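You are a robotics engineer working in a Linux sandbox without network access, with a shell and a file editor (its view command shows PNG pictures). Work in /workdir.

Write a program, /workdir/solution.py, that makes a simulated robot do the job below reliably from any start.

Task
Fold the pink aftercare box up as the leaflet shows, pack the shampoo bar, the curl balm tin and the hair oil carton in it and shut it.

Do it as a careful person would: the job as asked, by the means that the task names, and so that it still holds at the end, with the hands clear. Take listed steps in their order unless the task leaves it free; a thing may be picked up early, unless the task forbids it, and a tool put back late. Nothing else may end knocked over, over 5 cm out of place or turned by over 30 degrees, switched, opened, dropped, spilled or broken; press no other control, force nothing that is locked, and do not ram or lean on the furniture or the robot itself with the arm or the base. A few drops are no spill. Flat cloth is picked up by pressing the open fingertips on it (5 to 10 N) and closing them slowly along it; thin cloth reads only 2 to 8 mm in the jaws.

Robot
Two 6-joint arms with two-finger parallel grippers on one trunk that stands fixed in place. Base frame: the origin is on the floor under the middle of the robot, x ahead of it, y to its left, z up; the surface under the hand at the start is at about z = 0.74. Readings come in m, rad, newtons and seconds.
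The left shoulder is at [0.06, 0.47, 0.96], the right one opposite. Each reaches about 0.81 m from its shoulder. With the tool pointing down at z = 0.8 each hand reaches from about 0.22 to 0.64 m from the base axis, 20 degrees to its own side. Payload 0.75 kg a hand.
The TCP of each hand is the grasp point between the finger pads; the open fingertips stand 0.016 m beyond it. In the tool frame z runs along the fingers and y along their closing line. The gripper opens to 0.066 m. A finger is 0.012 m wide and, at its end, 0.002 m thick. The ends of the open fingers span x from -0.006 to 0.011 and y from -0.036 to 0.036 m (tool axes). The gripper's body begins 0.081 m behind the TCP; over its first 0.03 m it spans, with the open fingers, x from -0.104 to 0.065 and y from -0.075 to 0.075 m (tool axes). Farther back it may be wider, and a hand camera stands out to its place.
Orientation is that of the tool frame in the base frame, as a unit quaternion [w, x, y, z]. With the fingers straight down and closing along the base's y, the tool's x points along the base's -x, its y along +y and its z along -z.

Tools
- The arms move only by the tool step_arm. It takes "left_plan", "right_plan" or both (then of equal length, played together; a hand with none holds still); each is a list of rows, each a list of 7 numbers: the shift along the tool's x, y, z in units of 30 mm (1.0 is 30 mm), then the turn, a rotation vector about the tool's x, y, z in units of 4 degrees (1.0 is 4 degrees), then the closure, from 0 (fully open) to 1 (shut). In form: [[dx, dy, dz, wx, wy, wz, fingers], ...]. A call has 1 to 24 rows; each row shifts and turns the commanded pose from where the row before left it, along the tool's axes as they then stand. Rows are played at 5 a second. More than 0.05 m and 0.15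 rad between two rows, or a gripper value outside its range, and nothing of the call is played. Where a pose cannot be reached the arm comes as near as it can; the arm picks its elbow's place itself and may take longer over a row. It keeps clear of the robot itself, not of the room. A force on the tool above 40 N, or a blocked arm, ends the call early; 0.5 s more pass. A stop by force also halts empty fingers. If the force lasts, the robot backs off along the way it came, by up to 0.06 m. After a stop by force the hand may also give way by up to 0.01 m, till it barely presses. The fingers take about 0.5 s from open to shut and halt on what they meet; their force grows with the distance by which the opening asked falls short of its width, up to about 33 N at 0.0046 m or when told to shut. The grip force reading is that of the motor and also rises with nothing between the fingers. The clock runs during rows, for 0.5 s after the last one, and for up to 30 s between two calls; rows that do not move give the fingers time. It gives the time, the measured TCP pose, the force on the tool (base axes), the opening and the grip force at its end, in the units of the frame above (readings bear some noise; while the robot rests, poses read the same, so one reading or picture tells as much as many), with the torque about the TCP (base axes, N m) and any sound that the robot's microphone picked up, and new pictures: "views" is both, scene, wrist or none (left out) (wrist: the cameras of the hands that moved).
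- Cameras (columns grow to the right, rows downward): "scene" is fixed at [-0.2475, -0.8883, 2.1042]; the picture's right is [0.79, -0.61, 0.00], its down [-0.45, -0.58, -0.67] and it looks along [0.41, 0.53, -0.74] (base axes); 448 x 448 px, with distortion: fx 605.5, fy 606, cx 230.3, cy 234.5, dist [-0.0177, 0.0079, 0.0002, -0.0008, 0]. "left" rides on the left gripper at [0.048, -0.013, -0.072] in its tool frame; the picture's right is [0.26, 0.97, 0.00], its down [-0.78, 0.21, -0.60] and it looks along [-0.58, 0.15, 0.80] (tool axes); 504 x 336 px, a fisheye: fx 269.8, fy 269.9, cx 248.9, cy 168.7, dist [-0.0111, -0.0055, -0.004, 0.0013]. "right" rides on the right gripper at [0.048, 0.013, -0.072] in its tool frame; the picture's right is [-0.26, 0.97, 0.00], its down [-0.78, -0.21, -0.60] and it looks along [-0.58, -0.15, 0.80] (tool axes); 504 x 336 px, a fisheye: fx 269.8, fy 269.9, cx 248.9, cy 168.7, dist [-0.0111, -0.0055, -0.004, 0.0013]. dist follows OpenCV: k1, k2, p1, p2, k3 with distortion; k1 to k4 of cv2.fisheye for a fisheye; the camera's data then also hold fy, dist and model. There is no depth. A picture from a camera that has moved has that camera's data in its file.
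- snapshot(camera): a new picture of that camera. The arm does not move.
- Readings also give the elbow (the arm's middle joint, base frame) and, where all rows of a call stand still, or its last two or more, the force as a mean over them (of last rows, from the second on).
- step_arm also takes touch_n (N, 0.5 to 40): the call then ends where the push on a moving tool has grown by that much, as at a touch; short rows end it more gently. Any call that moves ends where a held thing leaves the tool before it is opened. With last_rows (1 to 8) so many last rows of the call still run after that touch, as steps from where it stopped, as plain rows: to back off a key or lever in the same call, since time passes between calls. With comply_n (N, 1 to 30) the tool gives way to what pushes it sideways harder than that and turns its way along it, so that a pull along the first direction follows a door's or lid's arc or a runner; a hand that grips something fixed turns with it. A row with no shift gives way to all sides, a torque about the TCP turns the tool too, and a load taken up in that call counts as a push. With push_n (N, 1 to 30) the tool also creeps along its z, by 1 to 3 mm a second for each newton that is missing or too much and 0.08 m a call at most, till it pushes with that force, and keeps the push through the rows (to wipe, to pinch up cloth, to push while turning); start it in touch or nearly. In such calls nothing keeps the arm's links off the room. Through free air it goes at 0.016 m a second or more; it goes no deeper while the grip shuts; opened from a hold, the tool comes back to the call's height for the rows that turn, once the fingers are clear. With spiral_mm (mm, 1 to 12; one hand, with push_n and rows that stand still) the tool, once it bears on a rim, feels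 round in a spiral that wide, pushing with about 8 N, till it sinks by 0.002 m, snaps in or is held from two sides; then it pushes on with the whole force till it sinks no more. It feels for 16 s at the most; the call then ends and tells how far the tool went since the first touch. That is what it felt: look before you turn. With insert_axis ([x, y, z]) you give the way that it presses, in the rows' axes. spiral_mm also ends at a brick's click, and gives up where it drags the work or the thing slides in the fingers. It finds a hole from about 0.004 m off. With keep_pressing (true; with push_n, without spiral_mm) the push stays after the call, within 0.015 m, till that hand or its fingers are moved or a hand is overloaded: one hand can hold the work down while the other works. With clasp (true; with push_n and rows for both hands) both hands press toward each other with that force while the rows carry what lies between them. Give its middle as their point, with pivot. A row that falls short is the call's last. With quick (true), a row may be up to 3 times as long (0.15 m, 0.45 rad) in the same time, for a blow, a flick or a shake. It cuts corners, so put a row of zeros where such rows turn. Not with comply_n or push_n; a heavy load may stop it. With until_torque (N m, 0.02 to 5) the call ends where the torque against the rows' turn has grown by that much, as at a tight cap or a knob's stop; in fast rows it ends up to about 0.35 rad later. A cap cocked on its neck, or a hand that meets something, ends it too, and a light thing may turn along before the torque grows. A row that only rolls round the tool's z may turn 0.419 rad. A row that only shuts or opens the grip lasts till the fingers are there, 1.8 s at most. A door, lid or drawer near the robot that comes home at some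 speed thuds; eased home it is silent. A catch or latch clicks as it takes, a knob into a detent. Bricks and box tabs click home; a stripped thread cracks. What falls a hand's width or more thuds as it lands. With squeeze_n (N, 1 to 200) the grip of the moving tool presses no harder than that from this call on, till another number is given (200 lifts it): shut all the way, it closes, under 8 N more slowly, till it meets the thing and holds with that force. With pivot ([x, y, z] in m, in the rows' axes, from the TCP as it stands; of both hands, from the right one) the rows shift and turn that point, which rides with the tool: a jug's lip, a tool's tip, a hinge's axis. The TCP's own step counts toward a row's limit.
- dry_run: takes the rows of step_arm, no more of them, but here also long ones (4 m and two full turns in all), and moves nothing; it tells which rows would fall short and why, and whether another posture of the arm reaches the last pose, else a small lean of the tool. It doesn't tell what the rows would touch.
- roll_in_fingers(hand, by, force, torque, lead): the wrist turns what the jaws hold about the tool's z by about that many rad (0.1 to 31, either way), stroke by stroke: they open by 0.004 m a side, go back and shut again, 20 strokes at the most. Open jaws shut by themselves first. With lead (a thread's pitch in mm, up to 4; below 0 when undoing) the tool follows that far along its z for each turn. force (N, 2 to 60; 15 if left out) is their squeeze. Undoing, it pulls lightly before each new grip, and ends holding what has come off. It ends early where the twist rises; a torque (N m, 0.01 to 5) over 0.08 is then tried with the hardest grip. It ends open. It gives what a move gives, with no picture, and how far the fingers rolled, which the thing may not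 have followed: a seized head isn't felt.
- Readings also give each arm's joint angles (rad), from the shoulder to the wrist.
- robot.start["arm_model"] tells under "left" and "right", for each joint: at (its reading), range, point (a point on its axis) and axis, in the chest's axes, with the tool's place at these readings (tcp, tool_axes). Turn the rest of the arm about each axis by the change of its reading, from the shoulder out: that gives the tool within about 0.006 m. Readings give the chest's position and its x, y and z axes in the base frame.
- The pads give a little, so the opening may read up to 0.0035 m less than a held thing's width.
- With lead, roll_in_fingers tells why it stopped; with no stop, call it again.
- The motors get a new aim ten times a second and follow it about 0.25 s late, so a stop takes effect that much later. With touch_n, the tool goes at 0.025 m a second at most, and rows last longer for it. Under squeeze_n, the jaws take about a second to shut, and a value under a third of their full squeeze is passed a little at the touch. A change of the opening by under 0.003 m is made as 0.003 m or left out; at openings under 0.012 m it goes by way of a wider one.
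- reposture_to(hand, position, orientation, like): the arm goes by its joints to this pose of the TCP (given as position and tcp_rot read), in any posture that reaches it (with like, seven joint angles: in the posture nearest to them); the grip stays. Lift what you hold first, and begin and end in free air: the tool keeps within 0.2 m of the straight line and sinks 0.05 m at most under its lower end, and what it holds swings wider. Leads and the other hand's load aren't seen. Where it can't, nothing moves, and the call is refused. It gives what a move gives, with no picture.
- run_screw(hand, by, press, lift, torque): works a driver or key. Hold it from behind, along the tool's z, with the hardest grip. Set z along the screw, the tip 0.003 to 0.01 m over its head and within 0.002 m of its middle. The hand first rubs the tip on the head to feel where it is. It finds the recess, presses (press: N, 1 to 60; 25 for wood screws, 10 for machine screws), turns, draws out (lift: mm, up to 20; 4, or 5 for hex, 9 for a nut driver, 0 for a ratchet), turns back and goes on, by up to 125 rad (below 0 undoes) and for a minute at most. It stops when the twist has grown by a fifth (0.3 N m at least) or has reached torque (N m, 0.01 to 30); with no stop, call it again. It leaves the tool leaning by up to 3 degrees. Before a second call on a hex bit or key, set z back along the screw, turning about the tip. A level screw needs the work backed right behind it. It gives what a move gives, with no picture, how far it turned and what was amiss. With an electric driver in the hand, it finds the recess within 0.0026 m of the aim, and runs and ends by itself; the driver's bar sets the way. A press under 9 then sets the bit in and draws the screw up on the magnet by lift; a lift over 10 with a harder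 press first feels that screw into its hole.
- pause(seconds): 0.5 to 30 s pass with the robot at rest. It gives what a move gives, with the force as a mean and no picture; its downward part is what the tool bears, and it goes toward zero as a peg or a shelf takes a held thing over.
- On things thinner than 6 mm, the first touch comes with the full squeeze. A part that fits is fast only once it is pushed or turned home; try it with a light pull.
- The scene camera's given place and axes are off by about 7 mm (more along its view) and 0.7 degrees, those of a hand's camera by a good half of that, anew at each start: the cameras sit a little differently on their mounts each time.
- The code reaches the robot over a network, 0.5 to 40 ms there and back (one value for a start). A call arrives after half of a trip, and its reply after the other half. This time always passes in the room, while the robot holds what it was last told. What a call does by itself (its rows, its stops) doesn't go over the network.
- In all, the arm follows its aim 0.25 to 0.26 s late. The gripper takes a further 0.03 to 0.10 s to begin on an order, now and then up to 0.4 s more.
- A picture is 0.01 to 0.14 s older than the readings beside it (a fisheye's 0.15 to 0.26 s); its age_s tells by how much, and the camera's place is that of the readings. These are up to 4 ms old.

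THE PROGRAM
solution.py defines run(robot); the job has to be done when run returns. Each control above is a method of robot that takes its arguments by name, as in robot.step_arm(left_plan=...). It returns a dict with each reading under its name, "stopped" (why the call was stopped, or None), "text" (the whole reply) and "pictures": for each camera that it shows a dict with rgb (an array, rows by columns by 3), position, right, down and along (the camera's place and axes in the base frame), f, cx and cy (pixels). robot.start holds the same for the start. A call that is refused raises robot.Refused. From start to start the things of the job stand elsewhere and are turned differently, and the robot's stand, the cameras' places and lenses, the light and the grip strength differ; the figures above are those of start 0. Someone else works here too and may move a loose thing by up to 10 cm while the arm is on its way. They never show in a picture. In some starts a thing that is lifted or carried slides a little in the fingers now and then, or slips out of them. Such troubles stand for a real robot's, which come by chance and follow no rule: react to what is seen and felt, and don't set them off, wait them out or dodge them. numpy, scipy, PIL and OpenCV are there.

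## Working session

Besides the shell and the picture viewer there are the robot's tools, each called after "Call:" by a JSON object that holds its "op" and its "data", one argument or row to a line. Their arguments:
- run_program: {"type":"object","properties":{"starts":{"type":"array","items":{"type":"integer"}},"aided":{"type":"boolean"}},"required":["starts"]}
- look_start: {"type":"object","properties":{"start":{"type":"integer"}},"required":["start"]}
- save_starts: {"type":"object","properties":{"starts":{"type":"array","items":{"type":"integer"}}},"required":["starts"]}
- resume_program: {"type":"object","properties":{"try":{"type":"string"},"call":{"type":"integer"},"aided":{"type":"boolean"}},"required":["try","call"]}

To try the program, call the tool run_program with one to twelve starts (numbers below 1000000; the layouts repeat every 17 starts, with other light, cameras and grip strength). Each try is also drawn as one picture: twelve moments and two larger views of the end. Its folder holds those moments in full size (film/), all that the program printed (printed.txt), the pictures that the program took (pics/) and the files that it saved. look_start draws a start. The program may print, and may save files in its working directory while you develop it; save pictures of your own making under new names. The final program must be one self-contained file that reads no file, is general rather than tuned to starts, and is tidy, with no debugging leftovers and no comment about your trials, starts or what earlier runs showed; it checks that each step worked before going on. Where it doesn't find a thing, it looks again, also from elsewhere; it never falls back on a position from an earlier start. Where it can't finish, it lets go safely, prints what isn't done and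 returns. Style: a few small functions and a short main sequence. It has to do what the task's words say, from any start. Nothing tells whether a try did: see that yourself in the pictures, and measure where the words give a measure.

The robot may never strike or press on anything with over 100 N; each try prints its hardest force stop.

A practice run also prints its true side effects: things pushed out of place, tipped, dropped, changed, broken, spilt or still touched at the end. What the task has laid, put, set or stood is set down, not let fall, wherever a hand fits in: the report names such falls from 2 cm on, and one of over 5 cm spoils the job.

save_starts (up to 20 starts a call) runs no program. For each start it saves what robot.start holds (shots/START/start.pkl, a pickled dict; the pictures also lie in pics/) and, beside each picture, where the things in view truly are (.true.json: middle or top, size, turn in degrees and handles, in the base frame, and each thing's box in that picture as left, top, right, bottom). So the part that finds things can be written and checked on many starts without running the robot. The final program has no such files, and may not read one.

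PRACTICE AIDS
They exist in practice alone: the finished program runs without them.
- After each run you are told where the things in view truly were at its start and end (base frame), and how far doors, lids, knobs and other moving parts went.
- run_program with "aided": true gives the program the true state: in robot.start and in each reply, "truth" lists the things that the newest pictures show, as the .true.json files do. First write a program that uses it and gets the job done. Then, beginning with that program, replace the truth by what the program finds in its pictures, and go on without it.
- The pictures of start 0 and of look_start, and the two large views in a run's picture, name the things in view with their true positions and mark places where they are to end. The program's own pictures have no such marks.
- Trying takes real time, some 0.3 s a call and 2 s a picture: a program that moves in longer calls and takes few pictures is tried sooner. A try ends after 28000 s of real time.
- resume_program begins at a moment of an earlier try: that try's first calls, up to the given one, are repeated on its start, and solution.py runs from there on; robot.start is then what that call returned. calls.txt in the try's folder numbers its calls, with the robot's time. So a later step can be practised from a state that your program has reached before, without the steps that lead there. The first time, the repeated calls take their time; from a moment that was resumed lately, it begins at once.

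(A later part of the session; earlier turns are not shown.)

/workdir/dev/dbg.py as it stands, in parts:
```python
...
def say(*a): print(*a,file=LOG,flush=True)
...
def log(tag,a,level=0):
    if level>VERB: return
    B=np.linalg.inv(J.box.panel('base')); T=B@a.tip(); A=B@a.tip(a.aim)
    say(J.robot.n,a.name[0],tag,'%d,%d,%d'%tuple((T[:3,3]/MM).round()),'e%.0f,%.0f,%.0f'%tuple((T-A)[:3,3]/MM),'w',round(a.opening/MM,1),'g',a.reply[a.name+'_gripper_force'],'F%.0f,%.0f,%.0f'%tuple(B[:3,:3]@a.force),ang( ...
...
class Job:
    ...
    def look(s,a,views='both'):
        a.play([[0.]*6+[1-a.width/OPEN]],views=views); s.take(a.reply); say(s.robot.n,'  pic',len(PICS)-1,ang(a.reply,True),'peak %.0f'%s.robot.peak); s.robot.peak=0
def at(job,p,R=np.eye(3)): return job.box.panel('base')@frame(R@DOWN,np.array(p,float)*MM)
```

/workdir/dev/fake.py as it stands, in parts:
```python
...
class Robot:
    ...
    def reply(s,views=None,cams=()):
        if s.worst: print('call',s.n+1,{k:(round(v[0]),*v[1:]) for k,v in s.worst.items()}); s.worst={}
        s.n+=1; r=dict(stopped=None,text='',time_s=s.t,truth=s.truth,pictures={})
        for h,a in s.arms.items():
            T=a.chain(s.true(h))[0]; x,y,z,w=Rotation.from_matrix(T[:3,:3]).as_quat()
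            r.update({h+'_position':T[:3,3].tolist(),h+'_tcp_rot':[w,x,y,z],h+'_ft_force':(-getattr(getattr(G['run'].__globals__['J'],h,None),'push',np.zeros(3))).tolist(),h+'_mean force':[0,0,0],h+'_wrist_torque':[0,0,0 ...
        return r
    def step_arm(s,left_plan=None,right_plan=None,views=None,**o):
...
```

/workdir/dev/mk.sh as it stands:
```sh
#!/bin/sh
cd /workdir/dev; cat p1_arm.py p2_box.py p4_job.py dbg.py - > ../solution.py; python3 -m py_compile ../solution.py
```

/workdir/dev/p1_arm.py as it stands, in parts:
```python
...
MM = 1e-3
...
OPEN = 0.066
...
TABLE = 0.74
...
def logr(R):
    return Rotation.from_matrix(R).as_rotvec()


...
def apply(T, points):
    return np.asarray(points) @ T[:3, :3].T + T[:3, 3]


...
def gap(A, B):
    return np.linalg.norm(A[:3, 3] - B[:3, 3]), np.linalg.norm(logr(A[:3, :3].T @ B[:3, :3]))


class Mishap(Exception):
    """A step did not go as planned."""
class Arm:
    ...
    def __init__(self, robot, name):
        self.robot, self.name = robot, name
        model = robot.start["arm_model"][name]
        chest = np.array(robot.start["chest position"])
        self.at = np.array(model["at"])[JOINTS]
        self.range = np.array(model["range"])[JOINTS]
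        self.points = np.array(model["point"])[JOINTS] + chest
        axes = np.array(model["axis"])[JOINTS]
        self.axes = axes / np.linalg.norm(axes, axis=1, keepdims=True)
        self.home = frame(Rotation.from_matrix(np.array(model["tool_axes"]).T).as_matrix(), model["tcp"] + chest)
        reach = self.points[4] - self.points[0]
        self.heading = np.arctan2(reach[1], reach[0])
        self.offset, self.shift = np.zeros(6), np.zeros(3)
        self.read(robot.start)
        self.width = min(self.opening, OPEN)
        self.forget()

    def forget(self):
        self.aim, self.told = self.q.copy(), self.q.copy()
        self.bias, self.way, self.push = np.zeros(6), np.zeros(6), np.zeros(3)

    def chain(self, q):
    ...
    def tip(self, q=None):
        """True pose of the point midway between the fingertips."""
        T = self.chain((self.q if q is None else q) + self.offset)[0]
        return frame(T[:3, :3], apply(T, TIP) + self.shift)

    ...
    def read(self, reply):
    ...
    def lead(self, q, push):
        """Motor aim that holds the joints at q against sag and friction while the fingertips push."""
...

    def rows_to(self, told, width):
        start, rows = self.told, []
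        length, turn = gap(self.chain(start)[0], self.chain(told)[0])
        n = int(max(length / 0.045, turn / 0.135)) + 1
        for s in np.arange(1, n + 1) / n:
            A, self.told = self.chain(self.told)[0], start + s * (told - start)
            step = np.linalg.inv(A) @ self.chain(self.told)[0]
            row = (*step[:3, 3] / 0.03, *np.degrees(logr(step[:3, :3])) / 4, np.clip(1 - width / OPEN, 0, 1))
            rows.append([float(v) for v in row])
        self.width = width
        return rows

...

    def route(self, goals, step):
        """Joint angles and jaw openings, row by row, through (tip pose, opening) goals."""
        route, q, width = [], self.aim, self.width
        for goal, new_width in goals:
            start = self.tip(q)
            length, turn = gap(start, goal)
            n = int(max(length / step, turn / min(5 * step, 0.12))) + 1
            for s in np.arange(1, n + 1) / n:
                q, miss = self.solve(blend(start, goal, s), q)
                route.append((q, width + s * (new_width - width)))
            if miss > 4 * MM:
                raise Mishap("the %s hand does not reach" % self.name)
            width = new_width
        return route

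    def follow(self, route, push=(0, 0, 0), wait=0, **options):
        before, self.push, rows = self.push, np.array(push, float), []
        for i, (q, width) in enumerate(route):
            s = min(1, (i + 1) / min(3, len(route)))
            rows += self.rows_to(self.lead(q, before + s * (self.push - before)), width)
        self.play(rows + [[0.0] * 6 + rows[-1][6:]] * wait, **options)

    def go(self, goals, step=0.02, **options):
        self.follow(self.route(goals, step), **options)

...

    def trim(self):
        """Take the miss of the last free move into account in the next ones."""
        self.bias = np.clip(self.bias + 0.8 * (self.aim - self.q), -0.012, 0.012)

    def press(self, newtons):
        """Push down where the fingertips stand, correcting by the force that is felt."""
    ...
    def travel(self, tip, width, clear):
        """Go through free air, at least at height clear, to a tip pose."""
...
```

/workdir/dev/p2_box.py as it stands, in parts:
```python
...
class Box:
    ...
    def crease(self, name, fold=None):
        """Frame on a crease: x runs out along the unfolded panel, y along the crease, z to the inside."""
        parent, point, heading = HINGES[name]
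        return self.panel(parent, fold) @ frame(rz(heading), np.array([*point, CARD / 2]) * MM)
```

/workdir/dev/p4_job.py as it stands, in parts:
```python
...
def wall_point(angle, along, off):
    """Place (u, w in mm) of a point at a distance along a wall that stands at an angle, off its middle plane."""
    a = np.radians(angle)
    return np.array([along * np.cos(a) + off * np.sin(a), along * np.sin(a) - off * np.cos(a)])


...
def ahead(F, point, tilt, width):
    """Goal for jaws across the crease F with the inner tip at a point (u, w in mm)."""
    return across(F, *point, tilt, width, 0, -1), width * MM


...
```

```bash
cd /workdir/dev && ./lg
```

```text
282 l off 3,-152,60 e3,1,-4 w 65.9 g 0.1 F1,-0,-4 (403 182 1 y-2 t0) rsi:85 lsi:85 rfe:79 rbe:83 lfe:80 lbe:82 wt:9 iw:4
283   pic 0 (403 182 1 y-2 t0) rsi:85 lsi:85 rfe:79 rbe:83 lfe:80 lbe:82 wt:9 iw:4 peak 31
LIFTED 283
289 l holds -1,46,3 e-1,-0,-1 w 0.0 g 25.7 F0,-2,11 (403 182 0 y-1 t0)
295 r raise 93 1 -1,-150,18 e-1,1,-1 w 49.8 g 0.1 F-4,-5,2 (403 182 0 y-1 t0)
296 r raise 87 27 -2,-146,38 e-2,-1,-7 w 49.8 g 0.6 F1,-0,-5 (403 182 0 y-1 t0) fw:7 wt:14 iw:8
297 r raise 73 49 -2,-135,58 e-2,-4,-9 w 50.0 g 1.1 F1,-0,-6 (403 182 0 y-1 t0) fw:14 wt:21 iw:13
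298 r raise 54 67 0,-114,82 e-0,-2,-3 w 50.0 g 1.5 F-6,-7,1 (403 182 0 y-1 t0) fw:34 wt:23 iw:14
299 r raise 31 80 2,-92,95 e2,-3,-3 w 50.0 g 1.6 F-6,-8,1 (403 182 0 y-1 t0) rsi:82 lsi:84 rfe:81 lfe:82 fw:52
300 r raise -8 79 4,-52,96 e4,-2,-1 w 49.8 g 0.6 F-5,-9,2 (403 182 0 y-1 t0) rsi:81 lsi:82 rfe:88 lfe:88 fw:84 wt:20 iw:12
301 r raise -22 71 4,-37,92 e4,-1,2 w 49.8 g 0.1 F-7,-11,3 (403 182 0 y-1 t0) rfe:96 lfe:97 fw:91 wt:27 iw:16
302 r raise -28 62 4,-30,85 e4,0,5 w 49.7 g 0.0 F-8,-11,4 (403 182 0 y-1 t0) rfe:105 lfe:108 fw:93 wt:42 iw:19
303 r off 0,-188,114 e-0,-1,-4 w 49.8 g 0.0 F6,5,-3 (403 182 0 y-1 t0) rfe:81 lfe:81 fw:47 wt:18 iw:7
305   pic 1 (401 184 1 y-2 t0) rsi:80 lsi:82 rfe:81 rbe:83 lfe:81 lbe:82 fw:46 wt:18 iw:7 peak 15
315 l slid -55,-83,3 e8,8,0 w 49.1 g 0.1 F-1,7,11 (352 91 0 y-4 t0) fw:44
316 l slid -61,-91,3 e10,8,0 w 49.0 g 0.0 F-0,7,10 (346 83 0 y-4 t0)
319   pic 2 (345 83 1 y-4 t0) rsi:80 lsi:82 rfe:81 rbe:82 lfe:80 lbe:82 fw:44 wt:17 iw:7 peak 17
DRAGGED 319
325 l holds 2,46,3 e2,0,-1 w 0.0 g 25.1 F2,-1,15 (345 83 0 y-4 t0)
329 r curl 15 70 3,-112,54 e3,-1,-1 w 48.9 g 0.0 F-3,-5,3 (345 83 0 y-4 t0) lsi:81 rfe:85 lfe:86 fw:72
330 r curl -19 70 4,-79,54 e4,-2,-2 w 48.6 g 0.0 F-3,-9,3 (345 83 0 y-4 t0) rsi:80 rfe:103 lfe:105 fw:92 wt:31 iw:12
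331 r curl -30 61 6,-67,47 e6,-1,2 w 51.5 g 0.2 F-2,-8,5 (345 83 0 y-4 t0) rfe:114 lfe:118 fw:94 wt:47 iw:17
332 r curl -30 52 6,-66,46 e6,2,5 w 51.5 g 0.1 F-5,-11,10 (345 83 0 y-4 t0) lsi:79 rfe:116 lfe:117 wt:56 iw:18
333 r curl -27 43 6,-63,51 e6,7,14 w 41.2 g 0.2 F-4,-9,13 (345 83 0 y-4 t0) lsi:80 rfe:121 lfe:119 wt:57 iw:19
334 r curl -22 34 7,-61,53 e7,11,21 w 37.7 g 0.0 F-5,-11,18 (345 84 0 y-4 t0) wt:58
335 r curl -15 29 7,-65,51 e7,10,21 w 27.9 g 4.1 F-1,-3,17 (345 84 0 y-4 t0) rsi:89 lsi:88 rfe:108 lfe:89 fw:85 wt:81
336 r curl -9 28 7,-66,51 e7,10,21 w 19.5 g 4.1 F-2,-5,17 (345 84 0 y-4 t0) lsi:89 rfe:92 lfe:91 fw:88 wt:86 iw:16
337   pic 3 (345 84 0 y-4 t0) rsi:89 lsi:89 rfe:92 rbe:82 lfe:91 lbe:82 fw:88 wt:86 iw:16 peak 22
CURLED 337
338 r pinch 7,-66,50 e7,7,21 w 16.5 g 10.1 F-4,-10,20 (345 84 0 y-4 t0) rfe:94 lfe:93 fw:91 wt:87 iw:14
339 r pinch hard 9,-67,51 e9,7,26 w 0.0 g 22.4 F-3,-9,26 (345 84 0 y-4 t0) rsi:90 lsi:90 wt:93 iw:6
340 r open 9,-65,52 e9,10,21 w 29.8 g 0.0 F7,11,11 (345 84 0 y-4 t0) rfe:89 lfe:89 fw:75 wt:94 iw:11
341 r up 2,-75,79 e2,-0,-3 w 30.0 g 0.1 F1,2,-4 (345 84 0 y-4 t0) lsi:88 lfe:88 fw:71 wt:62 iw:9
342   pic 4 (345 84 0 y-4 t0) rsi:90 lsi:88 rfe:88 rbe:82 lfe:88 lbe:82 fw:71 wt:62 iw:9 peak 28
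```

```bash
cd /workdir/dev
python3 - <<'E'
s=open('p1_arm.py').read()
s=s.replace('''    def trim(self):
        """Take the miss of the last free move into account in the next ones."""
        self.bias = np.clip(self.bias + 0.8 * (self.aim - self.q), -0.012, 0.012)''','''    def trim(self, most=0.012, share=0.8):
        """Take the miss of the last move into account in the next ones."""
        self.bias = np.clip(self.bias + share * (self.aim - self.q), -most, most)''')
open('p1_arm.py','w').write(s)
E
cat > curl.txt <<'E'
def curl(job):
    arm, F = job.right, job.box.crease("front wall")
    fold = job.box.fold
    def L(tag):
        T=np.linalg.inv(F)@arm.tip(); p=apply(T,[[0,arm.opening/2,0],[0,-arm.opening/2,0]])[:,[0,2]]/MM; p=p[np.argsort(p[:,0])]
        log(tag+' in %d,%d out %d,%d |'%tuple(p.round().ravel()),arm)
    flap = fold["front wall"] + fold["wall top"] + fold["inner wall"]
    start = wall_point(fold["front wall"], 49, 0) + wall_point(flap, 26, 16)
    arm.travel(ahead(F, start + [50, 25], -35, 30)[0], 30 * MM, TABLE + 0.1)
    arm.go([ahead(F, start, -35, 40)], 0.015)
    arm.trim()
    for point, tilt, width, push in PATH:
        arm.go([ahead(F, point, tilt, width)], 0.005, push=F[:3,:3]@[push[0],0,push[1]])
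        L("curl %d %d" % point)
        if np.linalg.norm(arm.force)<22: arm.trim(.04,.6)
    job.look(arm)
    say("CURLED", job.robot.n)
    arm.go([ahead(F, (-3.5, 21), 2, 0)], 0.004, squeeze_n=12, wait=6)
    L("pinch")
    arm.go([ahead(F, (-3.5, 19), 2, 0)], 0.004, squeeze_n=200, wait=6)
    L("pinch hard")
    arm.go([ahead(F, (-14, 21), 2, 22)], 0.004)
    L("open")
    arm.bias*=0
    arm.go([ahead(F, (-14, 80), 2, 22)], 0.01)
    L("up")
    job.look(arm)
PATH=(((15,72),-30,50,(-1,0)),((-20,72),-22,56,(-2,-1)),((-34,68),-15,58,(-2,-3)),((-35,59),-12,56,(0,-5)),((-35,50),-9,52,(1,-7)),
 ((-34,42),-6,46,(2,-7)),((-31,34),-3,40,(2,-6)),((-26,27),0,32,(2,-4)),((-19,23),1,23,(1,-3)),((-13,21),2,16,(0,-2)))
E
(cat curl.txt; cat <<'E'
N0=325
def run(robot):
    job=Job(robot); job.left.press(14)
    curl(job)
E
) | ./mk.sh; python3 fake.py 7 '((0.345,0.083,-4),{"right side":85,"left side":85,"left front ear":82,"left back ear":82,"right front ear":82,"right back ear":82,"front wall":44,"wall top":17})'
```

```text
call 333 {'hands': (28, 'f-', 'rail')}
call 334 {'hands': (13, 'rail', 'wrist')}
call 335 {'hands': (4, 'f-', 'wrist')}
call 336 {'hands': (0, 'f-', 'wrist')}
call 337 {'hands': (0, 'f-', 'wrist')}
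call 338 {'hands': (0, 'f-', 'wrist')}
call 339 {'hands': (0, 'f-', 'wrist')}
call 340 {'hands': (1, 'f-', 'wrist')}
call 341 {'hands': (1, 'f-', 'wrist')}
call 343 {'hands': (1, 'f-', 'fore')}
call 344 {'hands': (1, 'f-', 'wrist')}
call 345 {'hands': (1, 'f-', 'wrist')}
call 346 {'hands': (0, 'f-', 'wrist')}
ok 347 calls 33 s
```

Call:
{"op": "resume_program", "data": {
  "try": "037_start7",
  "call": 325,
  "aided": true
}}

```text
start 7: the program crashed; ended at 539 s after 16 calls; force stops 0; side effects: care is still touched; care front is still touched; care inner is still touched; picture: runs/038_start7/film.png
truly, at the start (base frame, m): pink aftercare box middle [0.379, 0.065, 0.741], turned 5.0 degrees; shampoo bar middle [0.49, -0.268, 0.754], turned 107.0 degrees; pink aftercare box inside top [0.379, 0.067, 0.743], turned 5.0 degrees; curl balm tin middle [0.414, -0.286, 0.754], turned 95.0 degrees; hair oil carton middle [0.343, -0.302, 0.754], turned 100.0 degrees; pink aftercare box left side middle [0.273, 0.056, 0.741], turned to -0.0 degrees (shut 90.0, open 0.0); pink aftercare box back wall middle [0.37, 0.166, 0.741], turned to -0.0 degrees (shut 90.0, open 0.0); pink aftercare box left back ear middle [0.265, 0.156, 0.741], turned to 0.0 degrees (shut 90.0, open 0.0); pink aftercare box front wall middle [0.388, -0.036, 0.741], turned to -0.0 degrees (shut 90.0, open 0.0); pink aftercare box right side middle [0.485, 0.075, 0.741], turned to -0.0 degrees (shut 90.0, open 0.0); pink aftercare box left front ear middle [0.283, -0.046, 0.741], turned to -0.0 degrees (shut 90.0, open 0.0); pink aftercare box wall top middle [0.391, -0.064, 0.741], turned to -0.0 degrees (shut 90.0, open 0.0); pink aftercare box right back ear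 middle [0.476, 0.175, 0.741], turned to 0.0 degrees (shut 90.0, open 0.0); goods tray middle [0.417, -0.285, 0.745], turned 103.0 degrees; pink aftercare box inner wall middle [0.393, -0.091, 0.741], turned to 0.0 degrees (shut 90.0, open 0.0); pink aftercare box right front ear middle [0.494, -0.028, 0.741], turned to -0.0 degrees (shut 90.0, open 0.0)
truly, at the end (base frame, m): pink aftercare box middle [0.345, 0.084, 0.741], turned -4.0 degrees; shampoo bar middle [0.49, -0.268, 0.754], turned 107.0 degrees; pink aftercare box inside top [0.345, 0.086, 0.743], turned -4.0 degrees; curl balm tin middle [0.414, -0.286, 0.754], turned 95.0 degrees; hair oil carton middle [0.343, -0.302, 0.754], turned 100.0 degrees; pink aftercare box inner wall middle [0.34, 0.018, 0.77], turned to 104.9 degrees (shut 90.0, open 0.0); pink aftercare box front wall middle [0.34, 0.007, 0.766], turned to 89.7 degrees (shut 90.0, open 0.0); pink aftercare box wall top middle [0.34, 0.01, 0.792], turned to 63.3 degrees (shut 90.0, open 0.0); pink aftercare box back wall middle [0.352, 0.185, 0.742], turned to 0.0 degrees (shut 90.0, open 0.0); pink aftercare box right front ear middle [0.393, 0.007, 0.767], turned to 90.2 degrees (shut 90.0, open 0.0); pink aftercare box right back ear middle [0.405, 0.157, 0.767], turned to 82.5 degrees (shut 90.0, open 0.0); pink aftercare box left front ear middle [0.287, 0.015, 0.767], turned to 90.2 degrees (shut 90.0, open 0.0); pink aftercare box left back ear middle [0.295, 0.165, 0.767], turned to 81.8 degrees (shut 90.0, open 0.0); pink aftercare box right side middle [0.427, 0.078, 0.766], turned to 87.7 degrees (shut 90.0, open 0.0); pink aftercare box left side middle [0.263, 0.09, 0.766], turned to 87.7 degrees (shut 90.0, open 0.0);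 pink aftercare box lid middle [0.359, 0.281, 0.742], turned to -0.0 degrees (shut 90.0, open 0.0)
truly, parts that move: pink aftercare box left side turns from 90 (shut) to 0 (open) degrees: -0 at the start, -0 to 87.7 on the way, 87.7 at the end; pink aftercare box back wall turns from 90 (shut) to 0 (open) degrees: -0 at the start, -0 to -0 on the way, 0 at the end; pink aftercare box left back ear turns from 90 (shut) to 0 (open) degrees: 0 at the start, 0 to 82.2 on the way, 81.8 at the end; pink aftercare box front wall turns from 90 (shut) to 0 (open) degrees: -0 at the start, -0.2 to 93.5 on the way, 89.7 at the end; pink aftercare box right side turns from 90 (shut) to 0 (open) degrees: -0 at the start, -0 to 87.7 on the way, 87.7 at the end; pink aftercare box left front ear turns from 90 (shut) to 0 (open) degrees: -0 at the start, -0 to 112.6 on the way, 90.2 at the end; pink aftercare box wall top turns from 90 (shut) to 0 (open) degrees: -0 at the start, -0 to 64 on the way, 63.3 at the end; pink aftercare box right back ear turns from 90 (shut) to 0 (open) degrees: 0 at the start, 0 to 82.9 on the way, 82.5 at the end
Traceback (most recent call last):
  File "solution.py", line 616, in run
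    curl(job)
    ~~~~^^^^^
  File "solution.py", line 596, in curl
    arm.go([ahead(F, point, tilt, width)], 0.005, push=F[:3,:3]@[push[0],0,push[1]])
    ~~~~~~^^^^^^^^^^^^^^^^^^^^^^^^^^^^^^^^^^^^^^^^^^^^^^^^^^^^^^^^^^^^^^^^^^^^^^^^^^
  File "solution.py", line 181, in go
    self.follow(self.route(goals, step), **options)
    ~~~~~~~~~~~^^^^^^^^^^^^^^^^^^^^^^^^^^^^^^^^^^^^
  File "solution.py", line 178, in follow
    self.play(rows + [[0.0] * 6 + rows[-1][6:]] * wait, **options)
    ~~~~~~~~~^^^^^^^^^^^^^^^^^^^^^^^^^^^^^^^^^^^^^^^^^^^^^^^^^^^^^
  File "solution.py", line 156, in play
    raise Mishap(self.reply["stopped"])
<run_path>.Mishap: stopped in row 1 (right hand): the held thing left the tool; the commanded pose is now the measured one
```

```bash
cd /workdir/dev && ./lg
```

```text
332 r curl 15 72 in 15,72 out 57,47 | 1,-113,61 e1,0,-0 w 48.9 g 0.1 F-3,-3,1 (345 83 0 y-4 t0) rsi:80 lsi:81 rfe:86 rbe:82 lfe:86 lbe:82 fw:73 wt:18 iw:7
333 r curl -20 72 in -18,69 out 32,49 | 0,-84,61 e0,-1,-2 w 54.2 g 0.2 F-4,-9,3 (345 83 0 y-4 t0) rfe:104 lfe:105 fw:92 wt:32 iw:12
334 r curl -34 68 in -32,65 out 23,50 | 1,-72,59 e1,-2,-3 w 56.8 g 0.1 F-4,-10,3 (345 84 0 y-4 t0) rfe:109 lfe:113 fw:94 wt:47 iw:18
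335 r curl -35 59 in -35,60 out 21,48 | 2,-70,56 e2,-1,1 w 57.0 g 0.1 F-3,-9,7 (345 84 0 y-4 t0) rfe:110 wt:54 iw:21
336 r curl -35 50 in -35,56 out 18,47 | 2,-68,53 e2,-1,5 w 53.5 g 0.1 F-5,-11,15 (345 84 0 y-4 t0) rsi:82 lsi:82 lfe:111 wt:50 iw:34
337 r curl -34 42 in -35,52 out 11,47 | 2,-64,51 e2,1,10 w 46.2 g 0.0 F-8,-16,23 (345 84 0 y-4 t0) rsi:84 lsi:84 rfe:108 lfe:109 fw:92 wt:56 iw:37
338 r curl -31 34 in -35,50 out 3,48 | 2,-61,51 e2,5,16 w 38.4 g 0.1 F-6,-11,24 (345 84 0 y-4 t0) wt:55 iw:42
339 r curl -26 27 in -34,49 out -2,48 | 2,-59,50 e2,8,21 w 32.3 g 1.5 F-7,-13,25 (345 84 0 y-4 t0) rsi:86 lsi:86 rfe:106 lfe:107 wt:51 iw:51
340 r curl -19 23 in -21,22 out 2,23 | 0,-67,24 e0,2,-1 w 23.2 g 1.5 F-1,-2,4 (345 84 0 y-4 t0) rsi:87 lsi:88 rfe:89 lfe:90 fw:88 wt:64 iw:95
341 STOP stopped in row 1 (right hand): the held thing left the tool; the commanded pose is now the measured one
```

```bash
cd /workdir/dev
python3 - <<'E'
s=open('p1_arm.py').read()
a=s.index('    def rows_to'); b=s.index('    def route')
s=s[:a]+'''    def row(self, told, width):
        step = np.linalg.inv(self.chain(self.told)[0]) @ self.chain(told)[0]
        self.told, self.width = told, width
        row = (*step[:3, 3] / 0.03, *np.degrees(logr(step[:3, :3])) / 4, np.clip(1 - width / OPEN, 0, 1))
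        return [float(v) for v in row]

    def play(self, orders, **options):
        """Send (motor aim, opening) orders. Card that slides off a fingertip is no reason to stop."""
        while orders:
            rows, done = [], []
            for i, (told, width) in enumerate(orders):
                length, turn = gap(self.chain(self.told)[0], self.chain(told)[0])
                n = int(max(length / 0.045, turn / 0.135)) + 1
                if len(rows) + n > 24:
                    break
                rows += [self.row(q, width) for q in np.linspace(self.told, told, n + 1)[1:]]
                done += [i] * (n - 1) + [i + 1]
            self.read(self.robot.step_arm(**{self.name + "_plan": rows}, **options))
            stop = self.reply["stopped"]
            if stop and "left the tool" in stop and not self.carrying:
                self.told = self.q.copy()
                orders = orders[max(done[int(stop.split()[3]) - 1] - 1, 0):]
            elif stop:
                self.forget()
                self.width = min(self.opening, OPEN)
                raise Mishap(stop)
            else:
                orders = orders[done[-1]:]

'''+s[b:]
a=s.index('    def follow'); b=s.index('    def go(')
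s=s[:a]+'''    def follow(self, route, push=(0, 0, 0), wait=0, **options):
        before, self.push, orders = self.push, np.array(push, float), []
        for i, (q, width) in enumerate(route):
            s = min(1, (i + 1) / min(3, len(route)))
            orders.append((self.lead(q, before + s * (self.push - before)), width))
        self.play(orders + orders[-1:] * wait, **options)

'''+s[b:]
s=s.replace("        self.width = min(self.opening, OPEN)\n        self.forget()\n\n","        self.width, self.carrying = min(self.opening, OPEN), False\n        self.forget()\n\n",1)
open('p1_arm.py','w').write(s)
s=open('dbg.py').read()
s=s.replace("a.play([[0.]*6+[1-a.width/OPEN]],views=views)","a.play([(a.told,a.width)],views=views)")
open('dbg.py','w').write(s)
s=open('curl.txt').read()
s=s[:s.index('PATH=')].replace("wall_point(flap, 26, 16)","wall_point(flap, 40, 16)").replace("        if np.linalg.norm(arm.force)<22: arm.trim(.04,.6)\n","")+'''PATH=(((20,86),-30,50,(-1,0)),((-14,89),-25,56,(-2,-1)),((-25,81),-20,58,(-1,-3)),((-32,72),-15,58,(0,-4)),((-35,62),-12,56,(1,-5)),((-35,52),-9,52,(1,-7)),
 ((-34,42),-6,46,(2,-7)),((-31,34),-3,40,(2,-6)),((-26,27),0,32,(2,-4)),((-19,23),1,23,(1,-3)),((-13,21),2,16,(0,-2)))
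'''
open('curl.txt','w').write(s)
E
(cat curl.txt; cat <<'E'
N0=325
def run(robot):
    job=Job(robot); job.left.press(14)
    curl(job)
E
) | ./mk.sh; python3 fake.py 7 '((0.345,0.083,-4),{"right side":85,"left side":85,"left front ear":82,"left back ear":82,"right front ear":82,"right back ear":82,"front wall":44,"wall top":17})' | tail -1
```

```text
ok 348 calls 34 s
```

Call:
{"op": "resume_program", "data": {
  "try": "037_start7",
  "call": 325,
  "aided": true
}}

```text
start 7: the program ran to its end; ended at 552 s after 24 calls; force stops 0; side effects: none; picture: runs/039_start7/film.png
truly, at the start (base frame, m): pink aftercare box middle [0.379, 0.065, 0.741], turned 5.0 degrees; shampoo bar middle [0.49, -0.268, 0.754], turned 107.0 degrees; pink aftercare box inside top [0.379, 0.067, 0.743], turned 5.0 degrees; curl balm tin middle [0.414, -0.286, 0.754], turned 95.0 degrees; hair oil carton middle [0.343, -0.302, 0.754], turned 100.0 degrees; pink aftercare box left side middle [0.273, 0.056, 0.741], turned to -0.0 degrees (shut 90.0, open 0.0); pink aftercare box back wall middle [0.37, 0.166, 0.741], turned to -0.0 degrees (shut 90.0, open 0.0); pink aftercare box left back ear middle [0.265, 0.156, 0.741], turned to 0.0 degrees (shut 90.0, open 0.0); pink aftercare box front wall middle [0.388, -0.036, 0.741], turned to -0.0 degrees (shut 90.0, open 0.0); pink aftercare box right side middle [0.485, 0.075, 0.741], turned to -0.0 degrees (shut 90.0, open 0.0); pink aftercare box left front ear middle [0.283, -0.046, 0.741], turned to -0.0 degrees (shut 90.0, open 0.0); pink aftercare box wall top middle [0.391, -0.064, 0.741], turned to -0.0 degrees (shut 90.0, open 0.0); pink aftercare box right back ear middle [0.476, 0.175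, 0.741], turned to 0.0 degrees (shut 90.0, open 0.0); goods tray middle [0.417, -0.285, 0.745], turned 103.0 degrees; pink aftercare box inner wall middle [0.393, -0.091, 0.741], turned to 0.0 degrees (shut 90.0, open 0.0); pink aftercare box right front ear middle [0.494, -0.028, 0.741], turned to -0.0 degrees (shut 90.0, open 0.0)
truly, at the end (base frame, m): pink aftercare box middle [0.347, 0.079, 0.742], turned -4.0 degrees; shampoo bar middle [0.49, -0.268, 0.754], turned 107.0 degrees; pink aftercare box inside top [0.347, 0.08, 0.743], turned -4.0 degrees; curl balm tin middle [0.414, -0.286, 0.754], turned 95.0 degrees; hair oil carton middle [0.343, -0.302, 0.754], turned 100.0 degrees; pink aftercare box back wall middle [0.353, 0.18, 0.742], turned to -0.1 degrees (shut 90.0, open 0.0); pink aftercare box right back ear middle [0.408, 0.152, 0.768], turned to 82.4 degrees (shut 90.0, open 0.0); pink aftercare box inner wall middle [0.341, -0.008, 0.798], turned to 70.6 degrees (shut 90.0, open 0.0); pink aftercare box left back ear middle [0.296, 0.159, 0.767], turned to 81.8 degrees (shut 90.0, open 0.0); pink aftercare box wall top middle [0.34, -0.029, 0.783], turned to 28.8 degrees (shut 90.0, open 0.0); pink aftercare box front wall middle [0.341, -0.013, 0.761], turned to 51.3 degrees (shut 90.0, open 0.0); pink aftercare box right front ear middle [0.396, -0.001, 0.768], turned to 83.3 degrees (shut 90.0, open 0.0); pink aftercare box right side middle [0.43, 0.073, 0.766], turned to 85.0 degrees (shut 90.0, open 0.0); pink aftercare box left front ear middle [0.288, 0.006, 0.768], turned to 84.9 degrees (shut 90.0, open 0.0); pink aftercare box left side middle [0.264, 0.084, 0.766], turned to 87.0 degrees (shut 90.0, open 0.0); pink aftercare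 box lid middle [0.359, 0.276, 0.741], turned to 0.1 degrees (shut 90.0, open 0.0)
truly, parts that move: pink aftercare box left side turns from 90 (shut) to 0 (open) degrees: -0 at the start, -0 to 87.8 on the way, 87 at the end; pink aftercare box back wall turns from 90 (shut) to 0 (open) degrees: -0 at the start, -0.1 to 1 on the way, -0.1 at the end; pink aftercare box left back ear turns from 90 (shut) to 0 (open) degrees: 0 at the start, 0 to 81.8 on the way, 81.8 at the end; pink aftercare box front wall turns from 90 (shut) to 0 (open) degrees: -0 at the start, -0 to 91.6 on the way, 51.3 at the end; pink aftercare box right side turns from 90 (shut) to 0 (open) degrees: -0 at the start, -0 to 87.8 on the way, 85 at the end; pink aftercare box left front ear turns from 90 (shut) to 0 (open) degrees: -0 at the start, -0 to 98.1 on the way, 84.9 at the end; pink aftercare box wall top turns from 90 (shut) to 0 (open) degrees: -0 at the start, -0 to 57.8 on the way, 28.8 at the end; pink aftercare box right back ear turns from 90 (shut) to 0 (open) degrees: 0 at the start, 0 to 82.5 on the way, 82.4 at the end
```

```bash
cd /workdir/dev && ./lg
```

```text
332 r curl 20 86 in 20,86 out 62,61 | 1,-117,75 e1,1,-0 w 49.6 g 0.1 F-4,-4,1 (345 83 0 y-4 t0) rsi:80 lsi:81 rfe:84 rbe:82 lfe:85 lbe:82 fw:69 wt:18 iw:7
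333 r curl -14 89 in -14,86 out 36,63 | -1,-88,76 e-1,0,-3 w 55.3 g 0.2 F-3,-7,2 (345 83 0 y-4 t0) rfe:89 lfe:89 fw:88 wt:22 iw:9
334 r curl -25 81 in -25,78 out 30,58 | -1,-79,70 e-1,-0,-3 w 58.5 g 0.1 F-4,-7,3 (345 83 0 y-4 t0) rfe:95 lfe:94 fw:91 wt:31 iw:13
335 r curl -32 72 in -32,69 out 25,54 | 0,-73,63 e-0,-1,-3 w 58.5 g 0.1 F-3,-7,5 (345 83 0 y-4 t0) rfe:98 lfe:98 wt:41 iw:20
336 r curl -35 62 in -34,60 out 20,49 | 0,-69,56 e0,-1,-2 w 55.9 g 1.2 F-4,-5,6 (345 83 0 y-4 t0) rsi:81 wt:43 iw:36
337 r curl -35 52 in -32,47 out 19,39 | 0,-70,44 e-0,-3,-5 w 52.2 g 1.0 F-3,-4,5 (345 83 0 y-4 t0) rsi:83 lsi:83 rfe:93 lfe:92 fw:89 wt:45 iw:64
338 r curl -34 42 in -32,38 out 14,33 | 1,-67,37 e1,-2,-4 w 46.6 g 0.5 F-5,-6,8 (345 83 0 y-4 t0) rsi:84 lsi:84 lfe:93 fw:91 wt:43 iw:82
339 r curl -31 34 in -29,30 out 10,28 | 1,-67,31 e1,-2,-4 w 39.5 g 1.1 F-3,-4,5 (345 83 0 y-4 t0) rfe:89 lfe:89 fw:88 iw:96
340 r curl -26 27 in -27,27 out 5,27 | 1,-66,29 e1,1,0 w 32.3 g 1.4 F-4,-5,6 (345 83 0 y-4 t0) rsi:85 lsi:85 iw:101
341 r curl -19 23 in -23,26 out 1,26 | 1,-66,27 e1,3,3 w 23.5 g 3.2 F-2,-2,6 (345 83 0 y-4 t0) wt:44 iw:108
342 r curl -13 21 in -17,24 out 0,25 | 1,-68,26 e1,3,3 w 17.5 g 7.8 F-4,-8,7 (345 83 0 y-4 t0) rsi:87 lsi:87 fw:90 wt:48 iw:114
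343 STOP stopped in row 1 (right hand): the held thing left the tool; the commanded pose is now the measured one
344   pic 1 (346 83 1 y-4 t0) rsi:88 lsi:88 rfe:90 rbe:82 lfe:90 lbe:82 fw:90 wt:46 iw:119 peak 17
CURLED 344
345 r pinch in -11,27 out -1,27 | 2,-71,28 e3,2,6 w 10.9 g 10.4 F3,7,-3 (346 83 2 y-4 t1) lsi:88 fw:90 wt:51 iw:122 bw:1
346 r pinch hard in -10,26 out -2,26 | 3,-70,27 e4,3,7 w 7.8 g 32.6 F3,4,0 (347 84 1 y-3 t1) rsi:88 wt:58 iw:122
347 r open in -18,28 out 5,29 | 2,-70,30 e3,3,7 w 22.5 g 1.5 F1,3,-4 (347 79 2 y-3 t1) fw:88 wt:44 iw:110
348 r up in -16,90 out 6,90 | 1,-72,91 e2,2,10 w 21.8 g 0.1 F-0,1,-3 (347 79 1 y-4 t0) rsi:85 rfe:83 lfe:85 fw:51 wt:29 iw:71 bw:-0
349   pic 2 (347 79 1 y-4 t0) rsi:85 lsi:87 rfe:83 rbe:82 lfe:85 lbe:82 fw:51 wt:29 iw:71 peak 8
```

```bash
cd /workdir/dev
python3 - <<'E'
s=open('curl.txt').read()
s=s[:s.index('    job.look(arm)\n    say("CURLED"')].replace("wall_point(flap, 40, 16)","wall_point(flap, 22, 16)")+'''    arm.go([ahead(F, (-16, 20), 2, 22)], 0.004)
    L("open")
    arm.go([ahead(F, (-16, 80), 2, 22)], 0.01)
    L("up")
    job.look(arm)
PATH=(((12,70),-38,44,(-1,0)),((-10,69),-38,40,(-3,-1)),((-20,62),-38,36,(-3,-6)),((-18,58),-38,30,(1,-9)),((-19,51),-38,29,(2,-13)),((-19,49),-38,29,(2,-16)),
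 ((-24,58),-34,35,(-1,-3)),((-33,61),-30,44,(-1,-2)),((-33,52),-22,41,(1,-7)),((-32,42),-14,38,(2,-8)),((-28,35),-7,32,(2,-7)),((-21,32),0,24,(2,-7)),((-14,30),2,16,(1,-8)),((-10,27),2,11,(0,-10)),((-9,23),2,10,(0,-14)),((-8.5,19),2,8,(0,-18)))
'''
open('curl.txt','w').write(s)
E
(cat curl.txt; cat <<'E'
N0=325
def run(robot):
    job=Job(robot); job.left.press(14)
    curl(job)
E
) | ./mk.sh; python3 fake.py 7 '((0.345,0.083,-4),{"right side":85,"left side":85,"left front ear":82,"left back ear":82,"right front ear":82,"right back ear":82,"front wall":44,"wall top":17})' | tail -1
```

```text
ok 350 calls 35 s
```

Call:
{"op": "resume_program", "data": {
  "try": "037_start7",
  "call": 325,
  "aided": true
}}

```text
start 7: the program ran to its end; ended at 549 s after 25 calls; force stops 0; side effects: care is still touched; picture: runs/040_start7/film.png
truly, at the start (base frame, m): pink aftercare box middle [0.379, 0.065, 0.741], turned 5.0 degrees; shampoo bar middle [0.49, -0.268, 0.754], turned 107.0 degrees; pink aftercare box inside top [0.379, 0.067, 0.743], turned 5.0 degrees; curl balm tin middle [0.414, -0.286, 0.754], turned 95.0 degrees; hair oil carton middle [0.343, -0.302, 0.754], turned 100.0 degrees; pink aftercare box left side middle [0.273, 0.056, 0.741], turned to -0.0 degrees (shut 90.0, open 0.0); pink aftercare box back wall middle [0.37, 0.166, 0.741], turned to -0.0 degrees (shut 90.0, open 0.0); pink aftercare box left back ear middle [0.265, 0.156, 0.741], turned to 0.0 degrees (shut 90.0, open 0.0); pink aftercare box front wall middle [0.388, -0.036, 0.741], turned to -0.0 degrees (shut 90.0, open 0.0); pink aftercare box right side middle [0.485, 0.075, 0.741], turned to -0.0 degrees (shut 90.0, open 0.0); pink aftercare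 box left front ear middle [0.283, -0.046, 0.741], turned to -0.0 degrees (shut 90.0, open 0.0); pink aftercare box wall top middle [0.391, -0.064, 0.741], turned to -0.0 degrees (shut 90.0, open 0.0); pink aftercare box right back ear middle [0.476, 0.175, 0.741], turned to 0.0 degrees (shut 90.0, open 0.0); goods tray middle [0.417, -0.285, 0.745], turned 103.0 degrees; pink aftercare box inner wall middle [0.393, -0.091, 0.741], turned to 0.0 degrees (shut 90.0, open 0.0); pink aftercare box right front ear middle [0.494, -0.028, 0.741], turned to -0.0 degrees (shut 90.0, open 0.0)
truly, at the end (base frame, m): pink aftercare box middle [0.344, 0.082, 0.741], turned -4.0 degrees; shampoo bar middle [0.49, -0.268, 0.754], turned 107.0 degrees; pink aftercare box inside top [0.344, 0.084, 0.743], turned -4.0 degrees; curl balm tin middle [0.414, -0.286, 0.754], turned 95.0 degrees; hair oil carton middle [0.343, -0.302, 0.754], turned 100.0 degrees; pink aftercare box inner wall middle [0.337, -0.001, 0.8], turned to 40.3 degrees (shut 90.0, open 0.0); pink aftercare box back wall middle [0.352, 0.183, 0.742], turned to 0.0 degrees (shut 90.0, open 0.0); pink aftercare box right back ear middle [0.406, 0.155, 0.768], turned to 82.3 degrees (shut 90.0, open 0.0); pink aftercare box wall top middle [0.336, -0.023, 0.784], turned to 54.3 degrees (shut 90.0, open 0.0); pink aftercare box left back ear middle [0.294, 0.164, 0.767], turned to 81.8 degrees (shut 90.0, open 0.0); pink aftercare box front wall middle [0.337, -0.009, 0.761], turned to 52.7 degrees (shut 90.0, open 0.0); pink aftercare box right front ear middle [0.392, 0.002, 0.768], turned to 83.6 degrees (shut 90.0, open 0.0); pink aftercare box left front ear middle [0.284, 0.011, 0.768], turned to 85.1 degrees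 (shut 90.0, open 0.0); pink aftercare box right side middle [0.427, 0.076, 0.766], turned to 85.0 degrees (shut 90.0, open 0.0); pink aftercare box left side middle [0.261, 0.089, 0.766], turned to 87.0 degrees (shut 90.0, open 0.0); pink aftercare box lid middle [0.359, 0.279, 0.742], turned to -0.0 degrees (shut 90.0, open 0.0)
truly, parts that move: pink aftercare box left side turns from 90 (shut) to 0 (open) degrees: -0 at the start, -0 to 90 on the way, 87 at the end; pink aftercare box back wall turns from 90 (shut) to 0 (open) degrees: -0 at the start, -0 to -0 on the way, 0 at the end; pink aftercare box left back ear turns from 90 (shut) to 0 (open) degrees: 0 at the start, 0 to 81.8 on the way, 81.8 at the end; pink aftercare box front wall turns from 90 (shut) to 0 (open) degrees: -0 at the start, -0 to 93.5 on the way, 52.7 at the end; pink aftercare box right side turns from 90 (shut) to 0 (open) degrees: -0 at the start, -0 to 90.4 on the way, 85 at the end; pink aftercare box left front ear turns from 90 (shut) to 0 (open) degrees: -0 at the start, -0 to 112.6 on the way, 85.1 at the end; pink aftercare box wall top turns from 90 (shut) to 0 (open) degrees: -0 at the start, -0 to 97.3 on the way, 54.3 at the end; pink aftercare box right back ear turns from 90 (shut) to 0 (open) degrees: 0 at the start, 0 to 82.5 on the way, 82.3 at the end
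```

```bash
cd /workdir/dev && ./lg
```

```text
332 r curl 12 70 in 13,70 out 47,44 | 1,-106,58 e1,-0,0 w 42.8 g 0.1 F-2,-5,1 (345 83 0 y-4 t0) rsi:80 lsi:81 rfe:86 rbe:82 lfe:86 lbe:82 fw:75 wt:18 iw:7
333 r curl -10 69 in -10,66 out 21,41 | -3,-82,55 e-3,1,-3 w 39.5 g 0.0 F-4,-7,3 (345 83 0 y-4 t0) rfe:98 lfe:98 fw:92 wt:27 iw:10
334 r curl -20 62 in -20,57 out 9,35 | -3,-71,48 e-3,-1,-5 w 36.7 g 0.2 F-4,-7,8 (345 84 0 y-4 t0) rfe:109 lfe:113 fw:94 wt:52 iw:16
335 r curl -18 58 in -20,57 out 5,38 | -3,-69,49 e-3,1,-2 w 30.7 g 2.8 F-4,-5,14 (345 84 0 y-4 t0) lfe:107 wt:54 iw:17
336 r curl -19 51 in -20,56 out 3,37 | -3,-68,48 e-3,1,4 w 30.4 g 2.5 F-6,-12,25 (345 84 0 y-4 t0) rsi:81 wt:56 iw:19
337 r curl -19 49 in -21,55 out 4,36 | -3,-68,47 e-3,1,5 w 31.4 g 5.7 F-8,-12,29 (345 84 0 y-4 t0) rfe:110 lfe:108 wt:57
338 r curl -24 58 in -23,56 out 6,36 | -2,-68,48 e-2,-1,-2 w 34.9 g 0.1 F-5,-10,9 (345 84 0 y-4 t0) rsi:82 lsi:82 wt:59 iw:18
339 r curl -33 61 in -32,59 out 6,37 | 1,-63,49 e1,-1,-2 w 44.2 g 0.2 F-4,-7,4 (345 84 0 y-4 t0) rfe:109 fw:93 iw:15
340 r curl -33 52 in -33,55 out 5,39 | 1,-63,48 e1,-0,2 w 41.9 g 1.5 F-4,-7,14 (345 84 0 y-4 t0) rsi:83 lsi:83 iw:25
341 r curl -32 42 in -31,41 out 6,32 | 1,-64,38 e1,-1,-1 w 37.4 g 1.8 F-3,-3,12 (345 84 0 y-4 t0) rsi:90 lsi:88 rfe:100 lfe:91 fw:90 wt:74 iw:43
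342 r curl -28 35 in -23,28 out 9,25 | 2,-69,28 e2,-5,-7 w 32.1 g 1.7 F-3,-4,5 (345 84 0 y-4 t0) lsi:90 rfe:90 lfe:90 fw:88 wt:97 iw:49
343 r curl -21 32 in -19,25 out 5,25 | 1,-69,27 e1,-2,-7 w 23.8 g 1.2 F2,7,6 (345 84 0 y-4 t0) iw:62
344 r curl -14 30 in -17,25 out 1,26 | 0,-69,27 e-0,2,-5 w 18.5 g 13.3 F-0,-1,6 (344 83 0 y-4 t0)
345 r curl -10 27 in -17,25 out 1,26 | 0,-69,27 e0,3,-2 w 17.6 g 33.3 F4,7,13 (344 83 0 y-4 t0) wt:94 iw:66
346 r curl -9 23 in -17,25 out 0,26 | 0,-68,27 e-0,4,2 w 17.4 g 32.8 F-0,-1,21 (344 83 0 y-4 t0) rsi:89 fw:89 wt:92 iw:68
347 r curl -8 19 in -17,25 out 0,26 | 0,-68,27 e0,4,6 w 17.2 g 32.8 F-5,-8,26 (344 83 0 y-4 t0) fw:90 wt:88 iw:72
348 r open in -19,15 out 3,15 | -3,-68,17 e-3,3,-5 w 22.4 g 1.2 F-1,-2,0 (344 82 0 y-4 t0) fw:88 wt:82 iw:81
349 r up in -18,77 out 5,78 | -2,-70,79 e-2,1,-3 w 22.1 g 0.1 F1,1,-4 (344 82 0 y-4 t0) rsi:85 lsi:87 rfe:84 lfe:85 fw:53 wt:54 iw:40
350   pic 0 (344 82 0 y-4 t0) rsi:85 lsi:87 rfe:84 rbe:82 lfe:85 lbe:82 fw:53 wt:54 iw:40 peak 32
```

```bash
cd /workdir/dev
cat > ltag.txt <<'E'
def tipslog(arm,F):
    def L(tag):
        T=np.linalg.inv(F)@arm.tip(); p=apply(T,[[0,arm.opening/2,0],[0,-arm.opening/2,0]])[:,[0,2]]/MM; p=p[np.argsort(p[:,0])]
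        log(tag+' in %d,%d out %d,%d |'%tuple(p.round().ravel()),arm)
    return L
E
(cat ltag.txt; cat <<'E'
N0=342
def run(robot):
    job=Job(robot); job.left.press(16)
    arm, F = job.right, job.box.crease("front wall"); L=tipslog(arm,F)
    def go(point,tilt,width,push,**k):
        arm.go([ahead(F, point, tilt, width)], 0.004, push=F[:3,:3]@[push[0],0,push[1]],**k); L('go %d %d'%point)
    go((-27,17),0,32,(0,-1))
    go((-20,17),0,23,(0,0))
    go((-14,20),0,16,(0,3),squeeze_n=10)
    go((-8.5,23),0,9,(0,5),wait=3)
    arm.follow([(arm.aim,0)],(0,0,5),wait=5,squeeze_n=12); L('pinch')
    job.look(arm)
    for f in (8,16,22,28):
        arm.follow([(arm.aim,0)],(0,0,-f),wait=3); L('down %d'%f)
    arm.follow([(arm.aim,0)],(0,0,-28),wait=3,squeeze_n=18); L('harder')
    arm.follow([(arm.aim,0)],(0,0,0),wait=1); L('ease')
    go((-16,22),0,24,(0,0),squeeze_n=200)
    go((-16,70),0,24,(0,0))
    job.look(arm)
E
) | ./mk.sh; python3 fake.py 7 '((0.345,0.083,-4),{"right side":85,"left side":85,"left front ear":82,"left back ear":82,"right front ear":82,"right back ear":82,"front wall":44,"wall top":17})' | tail -1
```

```text
ok 365 calls 52 s
```

Call:
{"op": "resume_program", "data": {
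  "try": "040_start7",
  "call": 342,
  "aided": true
}}

```text
start 7: the program ran to its end; ended at 564 s after 18 calls; force stops 0; side effects: care is still touched; picture: runs/041_start7/film.png
truly, at the start (base frame, m): pink aftercare box middle [0.379, 0.065, 0.741], turned 5.0 degrees; shampoo bar middle [0.49, -0.268, 0.754], turned 107.0 degrees; pink aftercare box inside top [0.379, 0.067, 0.743], turned 5.0 degrees; curl balm tin middle [0.414, -0.286, 0.754], turned 95.0 degrees; hair oil carton middle [0.343, -0.302, 0.754], turned 100.0 degrees; pink aftercare box left side middle [0.273, 0.056, 0.741], turned to -0.0 degrees (shut 90.0, open 0.0); pink aftercare box back wall middle [0.37, 0.166, 0.741], turned to -0.0 degrees (shut 90.0, open 0.0); pink aftercare box left back ear middle [0.265, 0.156, 0.741], turned to 0.0 degrees (shut 90.0, open 0.0); pink aftercare box front wall middle [0.388, -0.036, 0.741], turned to -0.0 degrees (shut 90.0, open 0.0); pink aftercare box right side middle [0.485, 0.075, 0.741], turned to -0.0 degrees (shut 90.0, open 0.0); pink aftercare box left front ear middle [0.283, -0.046, 0.741], turned to -0.0 degrees (shut 90.0, open 0.0); pink aftercare box wall top middle [0.391, -0.064, 0.741], turned to -0.0 degrees (shut 90.0, open 0.0); pink aftercare box right back ear middle [0.476, 0.175, 0.741], turned to 0.0 degrees (shut 90.0, open 0.0); goods tray middle [0.417, -0.285, 0.745], turned 103.0 degrees; pink aftercare box inner wall middle [0.393, -0.091, 0.741], turned to 0.0 degrees (shut 90.0, open 0.0); pink aftercare box right front ear middle [0.494, -0.028, 0.741], turned to -0.0 degrees (shut 90.0, open 0.0)
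truly, at the end (base frame, m): pink aftercare box middle [0.344, 0.083, 0.741], turned -4.0 degrees; shampoo bar middle [0.49, -0.268, 0.754], turned 107.0 degrees; pink aftercare box inside top [0.344, 0.085, 0.743], turned -4.0 degrees; curl balm tin middle [0.414, -0.286, 0.754], turned 95.0 degrees; hair oil carton middle [0.343, -0.302, 0.754], turned 100.0 degrees; pink aftercare box inner wall middle [0.338, 0.006, 0.799], turned to 38.0 degrees (shut 90.0, open 0.0); pink aftercare box back wall middle [0.351, 0.184, 0.742], turned to 0.1 degrees (shut 90.0, open 0.0); pink aftercare box wall top middle [0.336, -0.018, 0.786], turned to 60.4 degrees (shut 90.0, open 0.0); pink aftercare box right back ear middle [0.406, 0.155, 0.768], turned to 82.3 degrees (shut 90.0, open 0.0); pink aftercare box front wall middle [0.337, -0.006, 0.762], turned to 57.8 degrees (shut 90.0, open 0.0); pink aftercare box left back ear middle [0.294, 0.164, 0.767], turned to 81.8 degrees (shut 90.0, open 0.0); pink aftercare box right front ear middle [0.392, 0.003, 0.768], turned to 84.6 degrees (shut 90.0, open 0.0); pink aftercare box left front ear middle [0.284, 0.012, 0.767], turned to 85.9 degrees (shut 90.0, open 0.0); pink aftercare box right side middle [0.427, 0.077, 0.766], turned to 85.0 degrees (shut 90.0, open 0.0); pink aftercare box left side middle [0.261, 0.089, 0.766], turned to 87.1 degrees (shut 90.0, open 0.0); pink aftercare box lid middle [0.359, 0.28, 0.742], turned to -0.1 degrees (shut 90.0, open 0.0)
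truly, parts that move: pink aftercare box left side turns from 90 (shut) to 0 (open) degrees: -0 at the start, -0 to 90 on the way, 87.1 at the end; pink aftercare box back wall turns from 90 (shut) to 0 (open) degrees: -0 at the start, -0 to 1.1 on the way, 0.1 at the end; pink aftercare box left back ear turns from 90 (shut) to 0 (open) degrees: 0 at the start, 0 to 81.8 on the way, 81.8 at the end; pink aftercare box front wall turns from 90 (shut) to 0 (open) degrees: -0 at the start, -0 to 93.5 on the way, 57.8 at the end; pink aftercare box right side turns from 90 (shut) to 0 (open) degrees: -0 at the start, -0 to 90.4 on the way, 85 at the end; pink aftercare box left front ear turns from 90 (shut) to 0 (open) degrees: -0 at the start, -0 to 112.6 on the way, 85.9 at the end; pink aftercare box wall top turns from 90 (shut) to 0 (open) degrees: -0 at the start, -0 to 97.3 on the way, 60.4 at the end; pink aftercare box right back ear turns from 90 (shut) to 0 (open) degrees: 0 at the start, 0 to 82.5 on the way, 82.3 at the end
```

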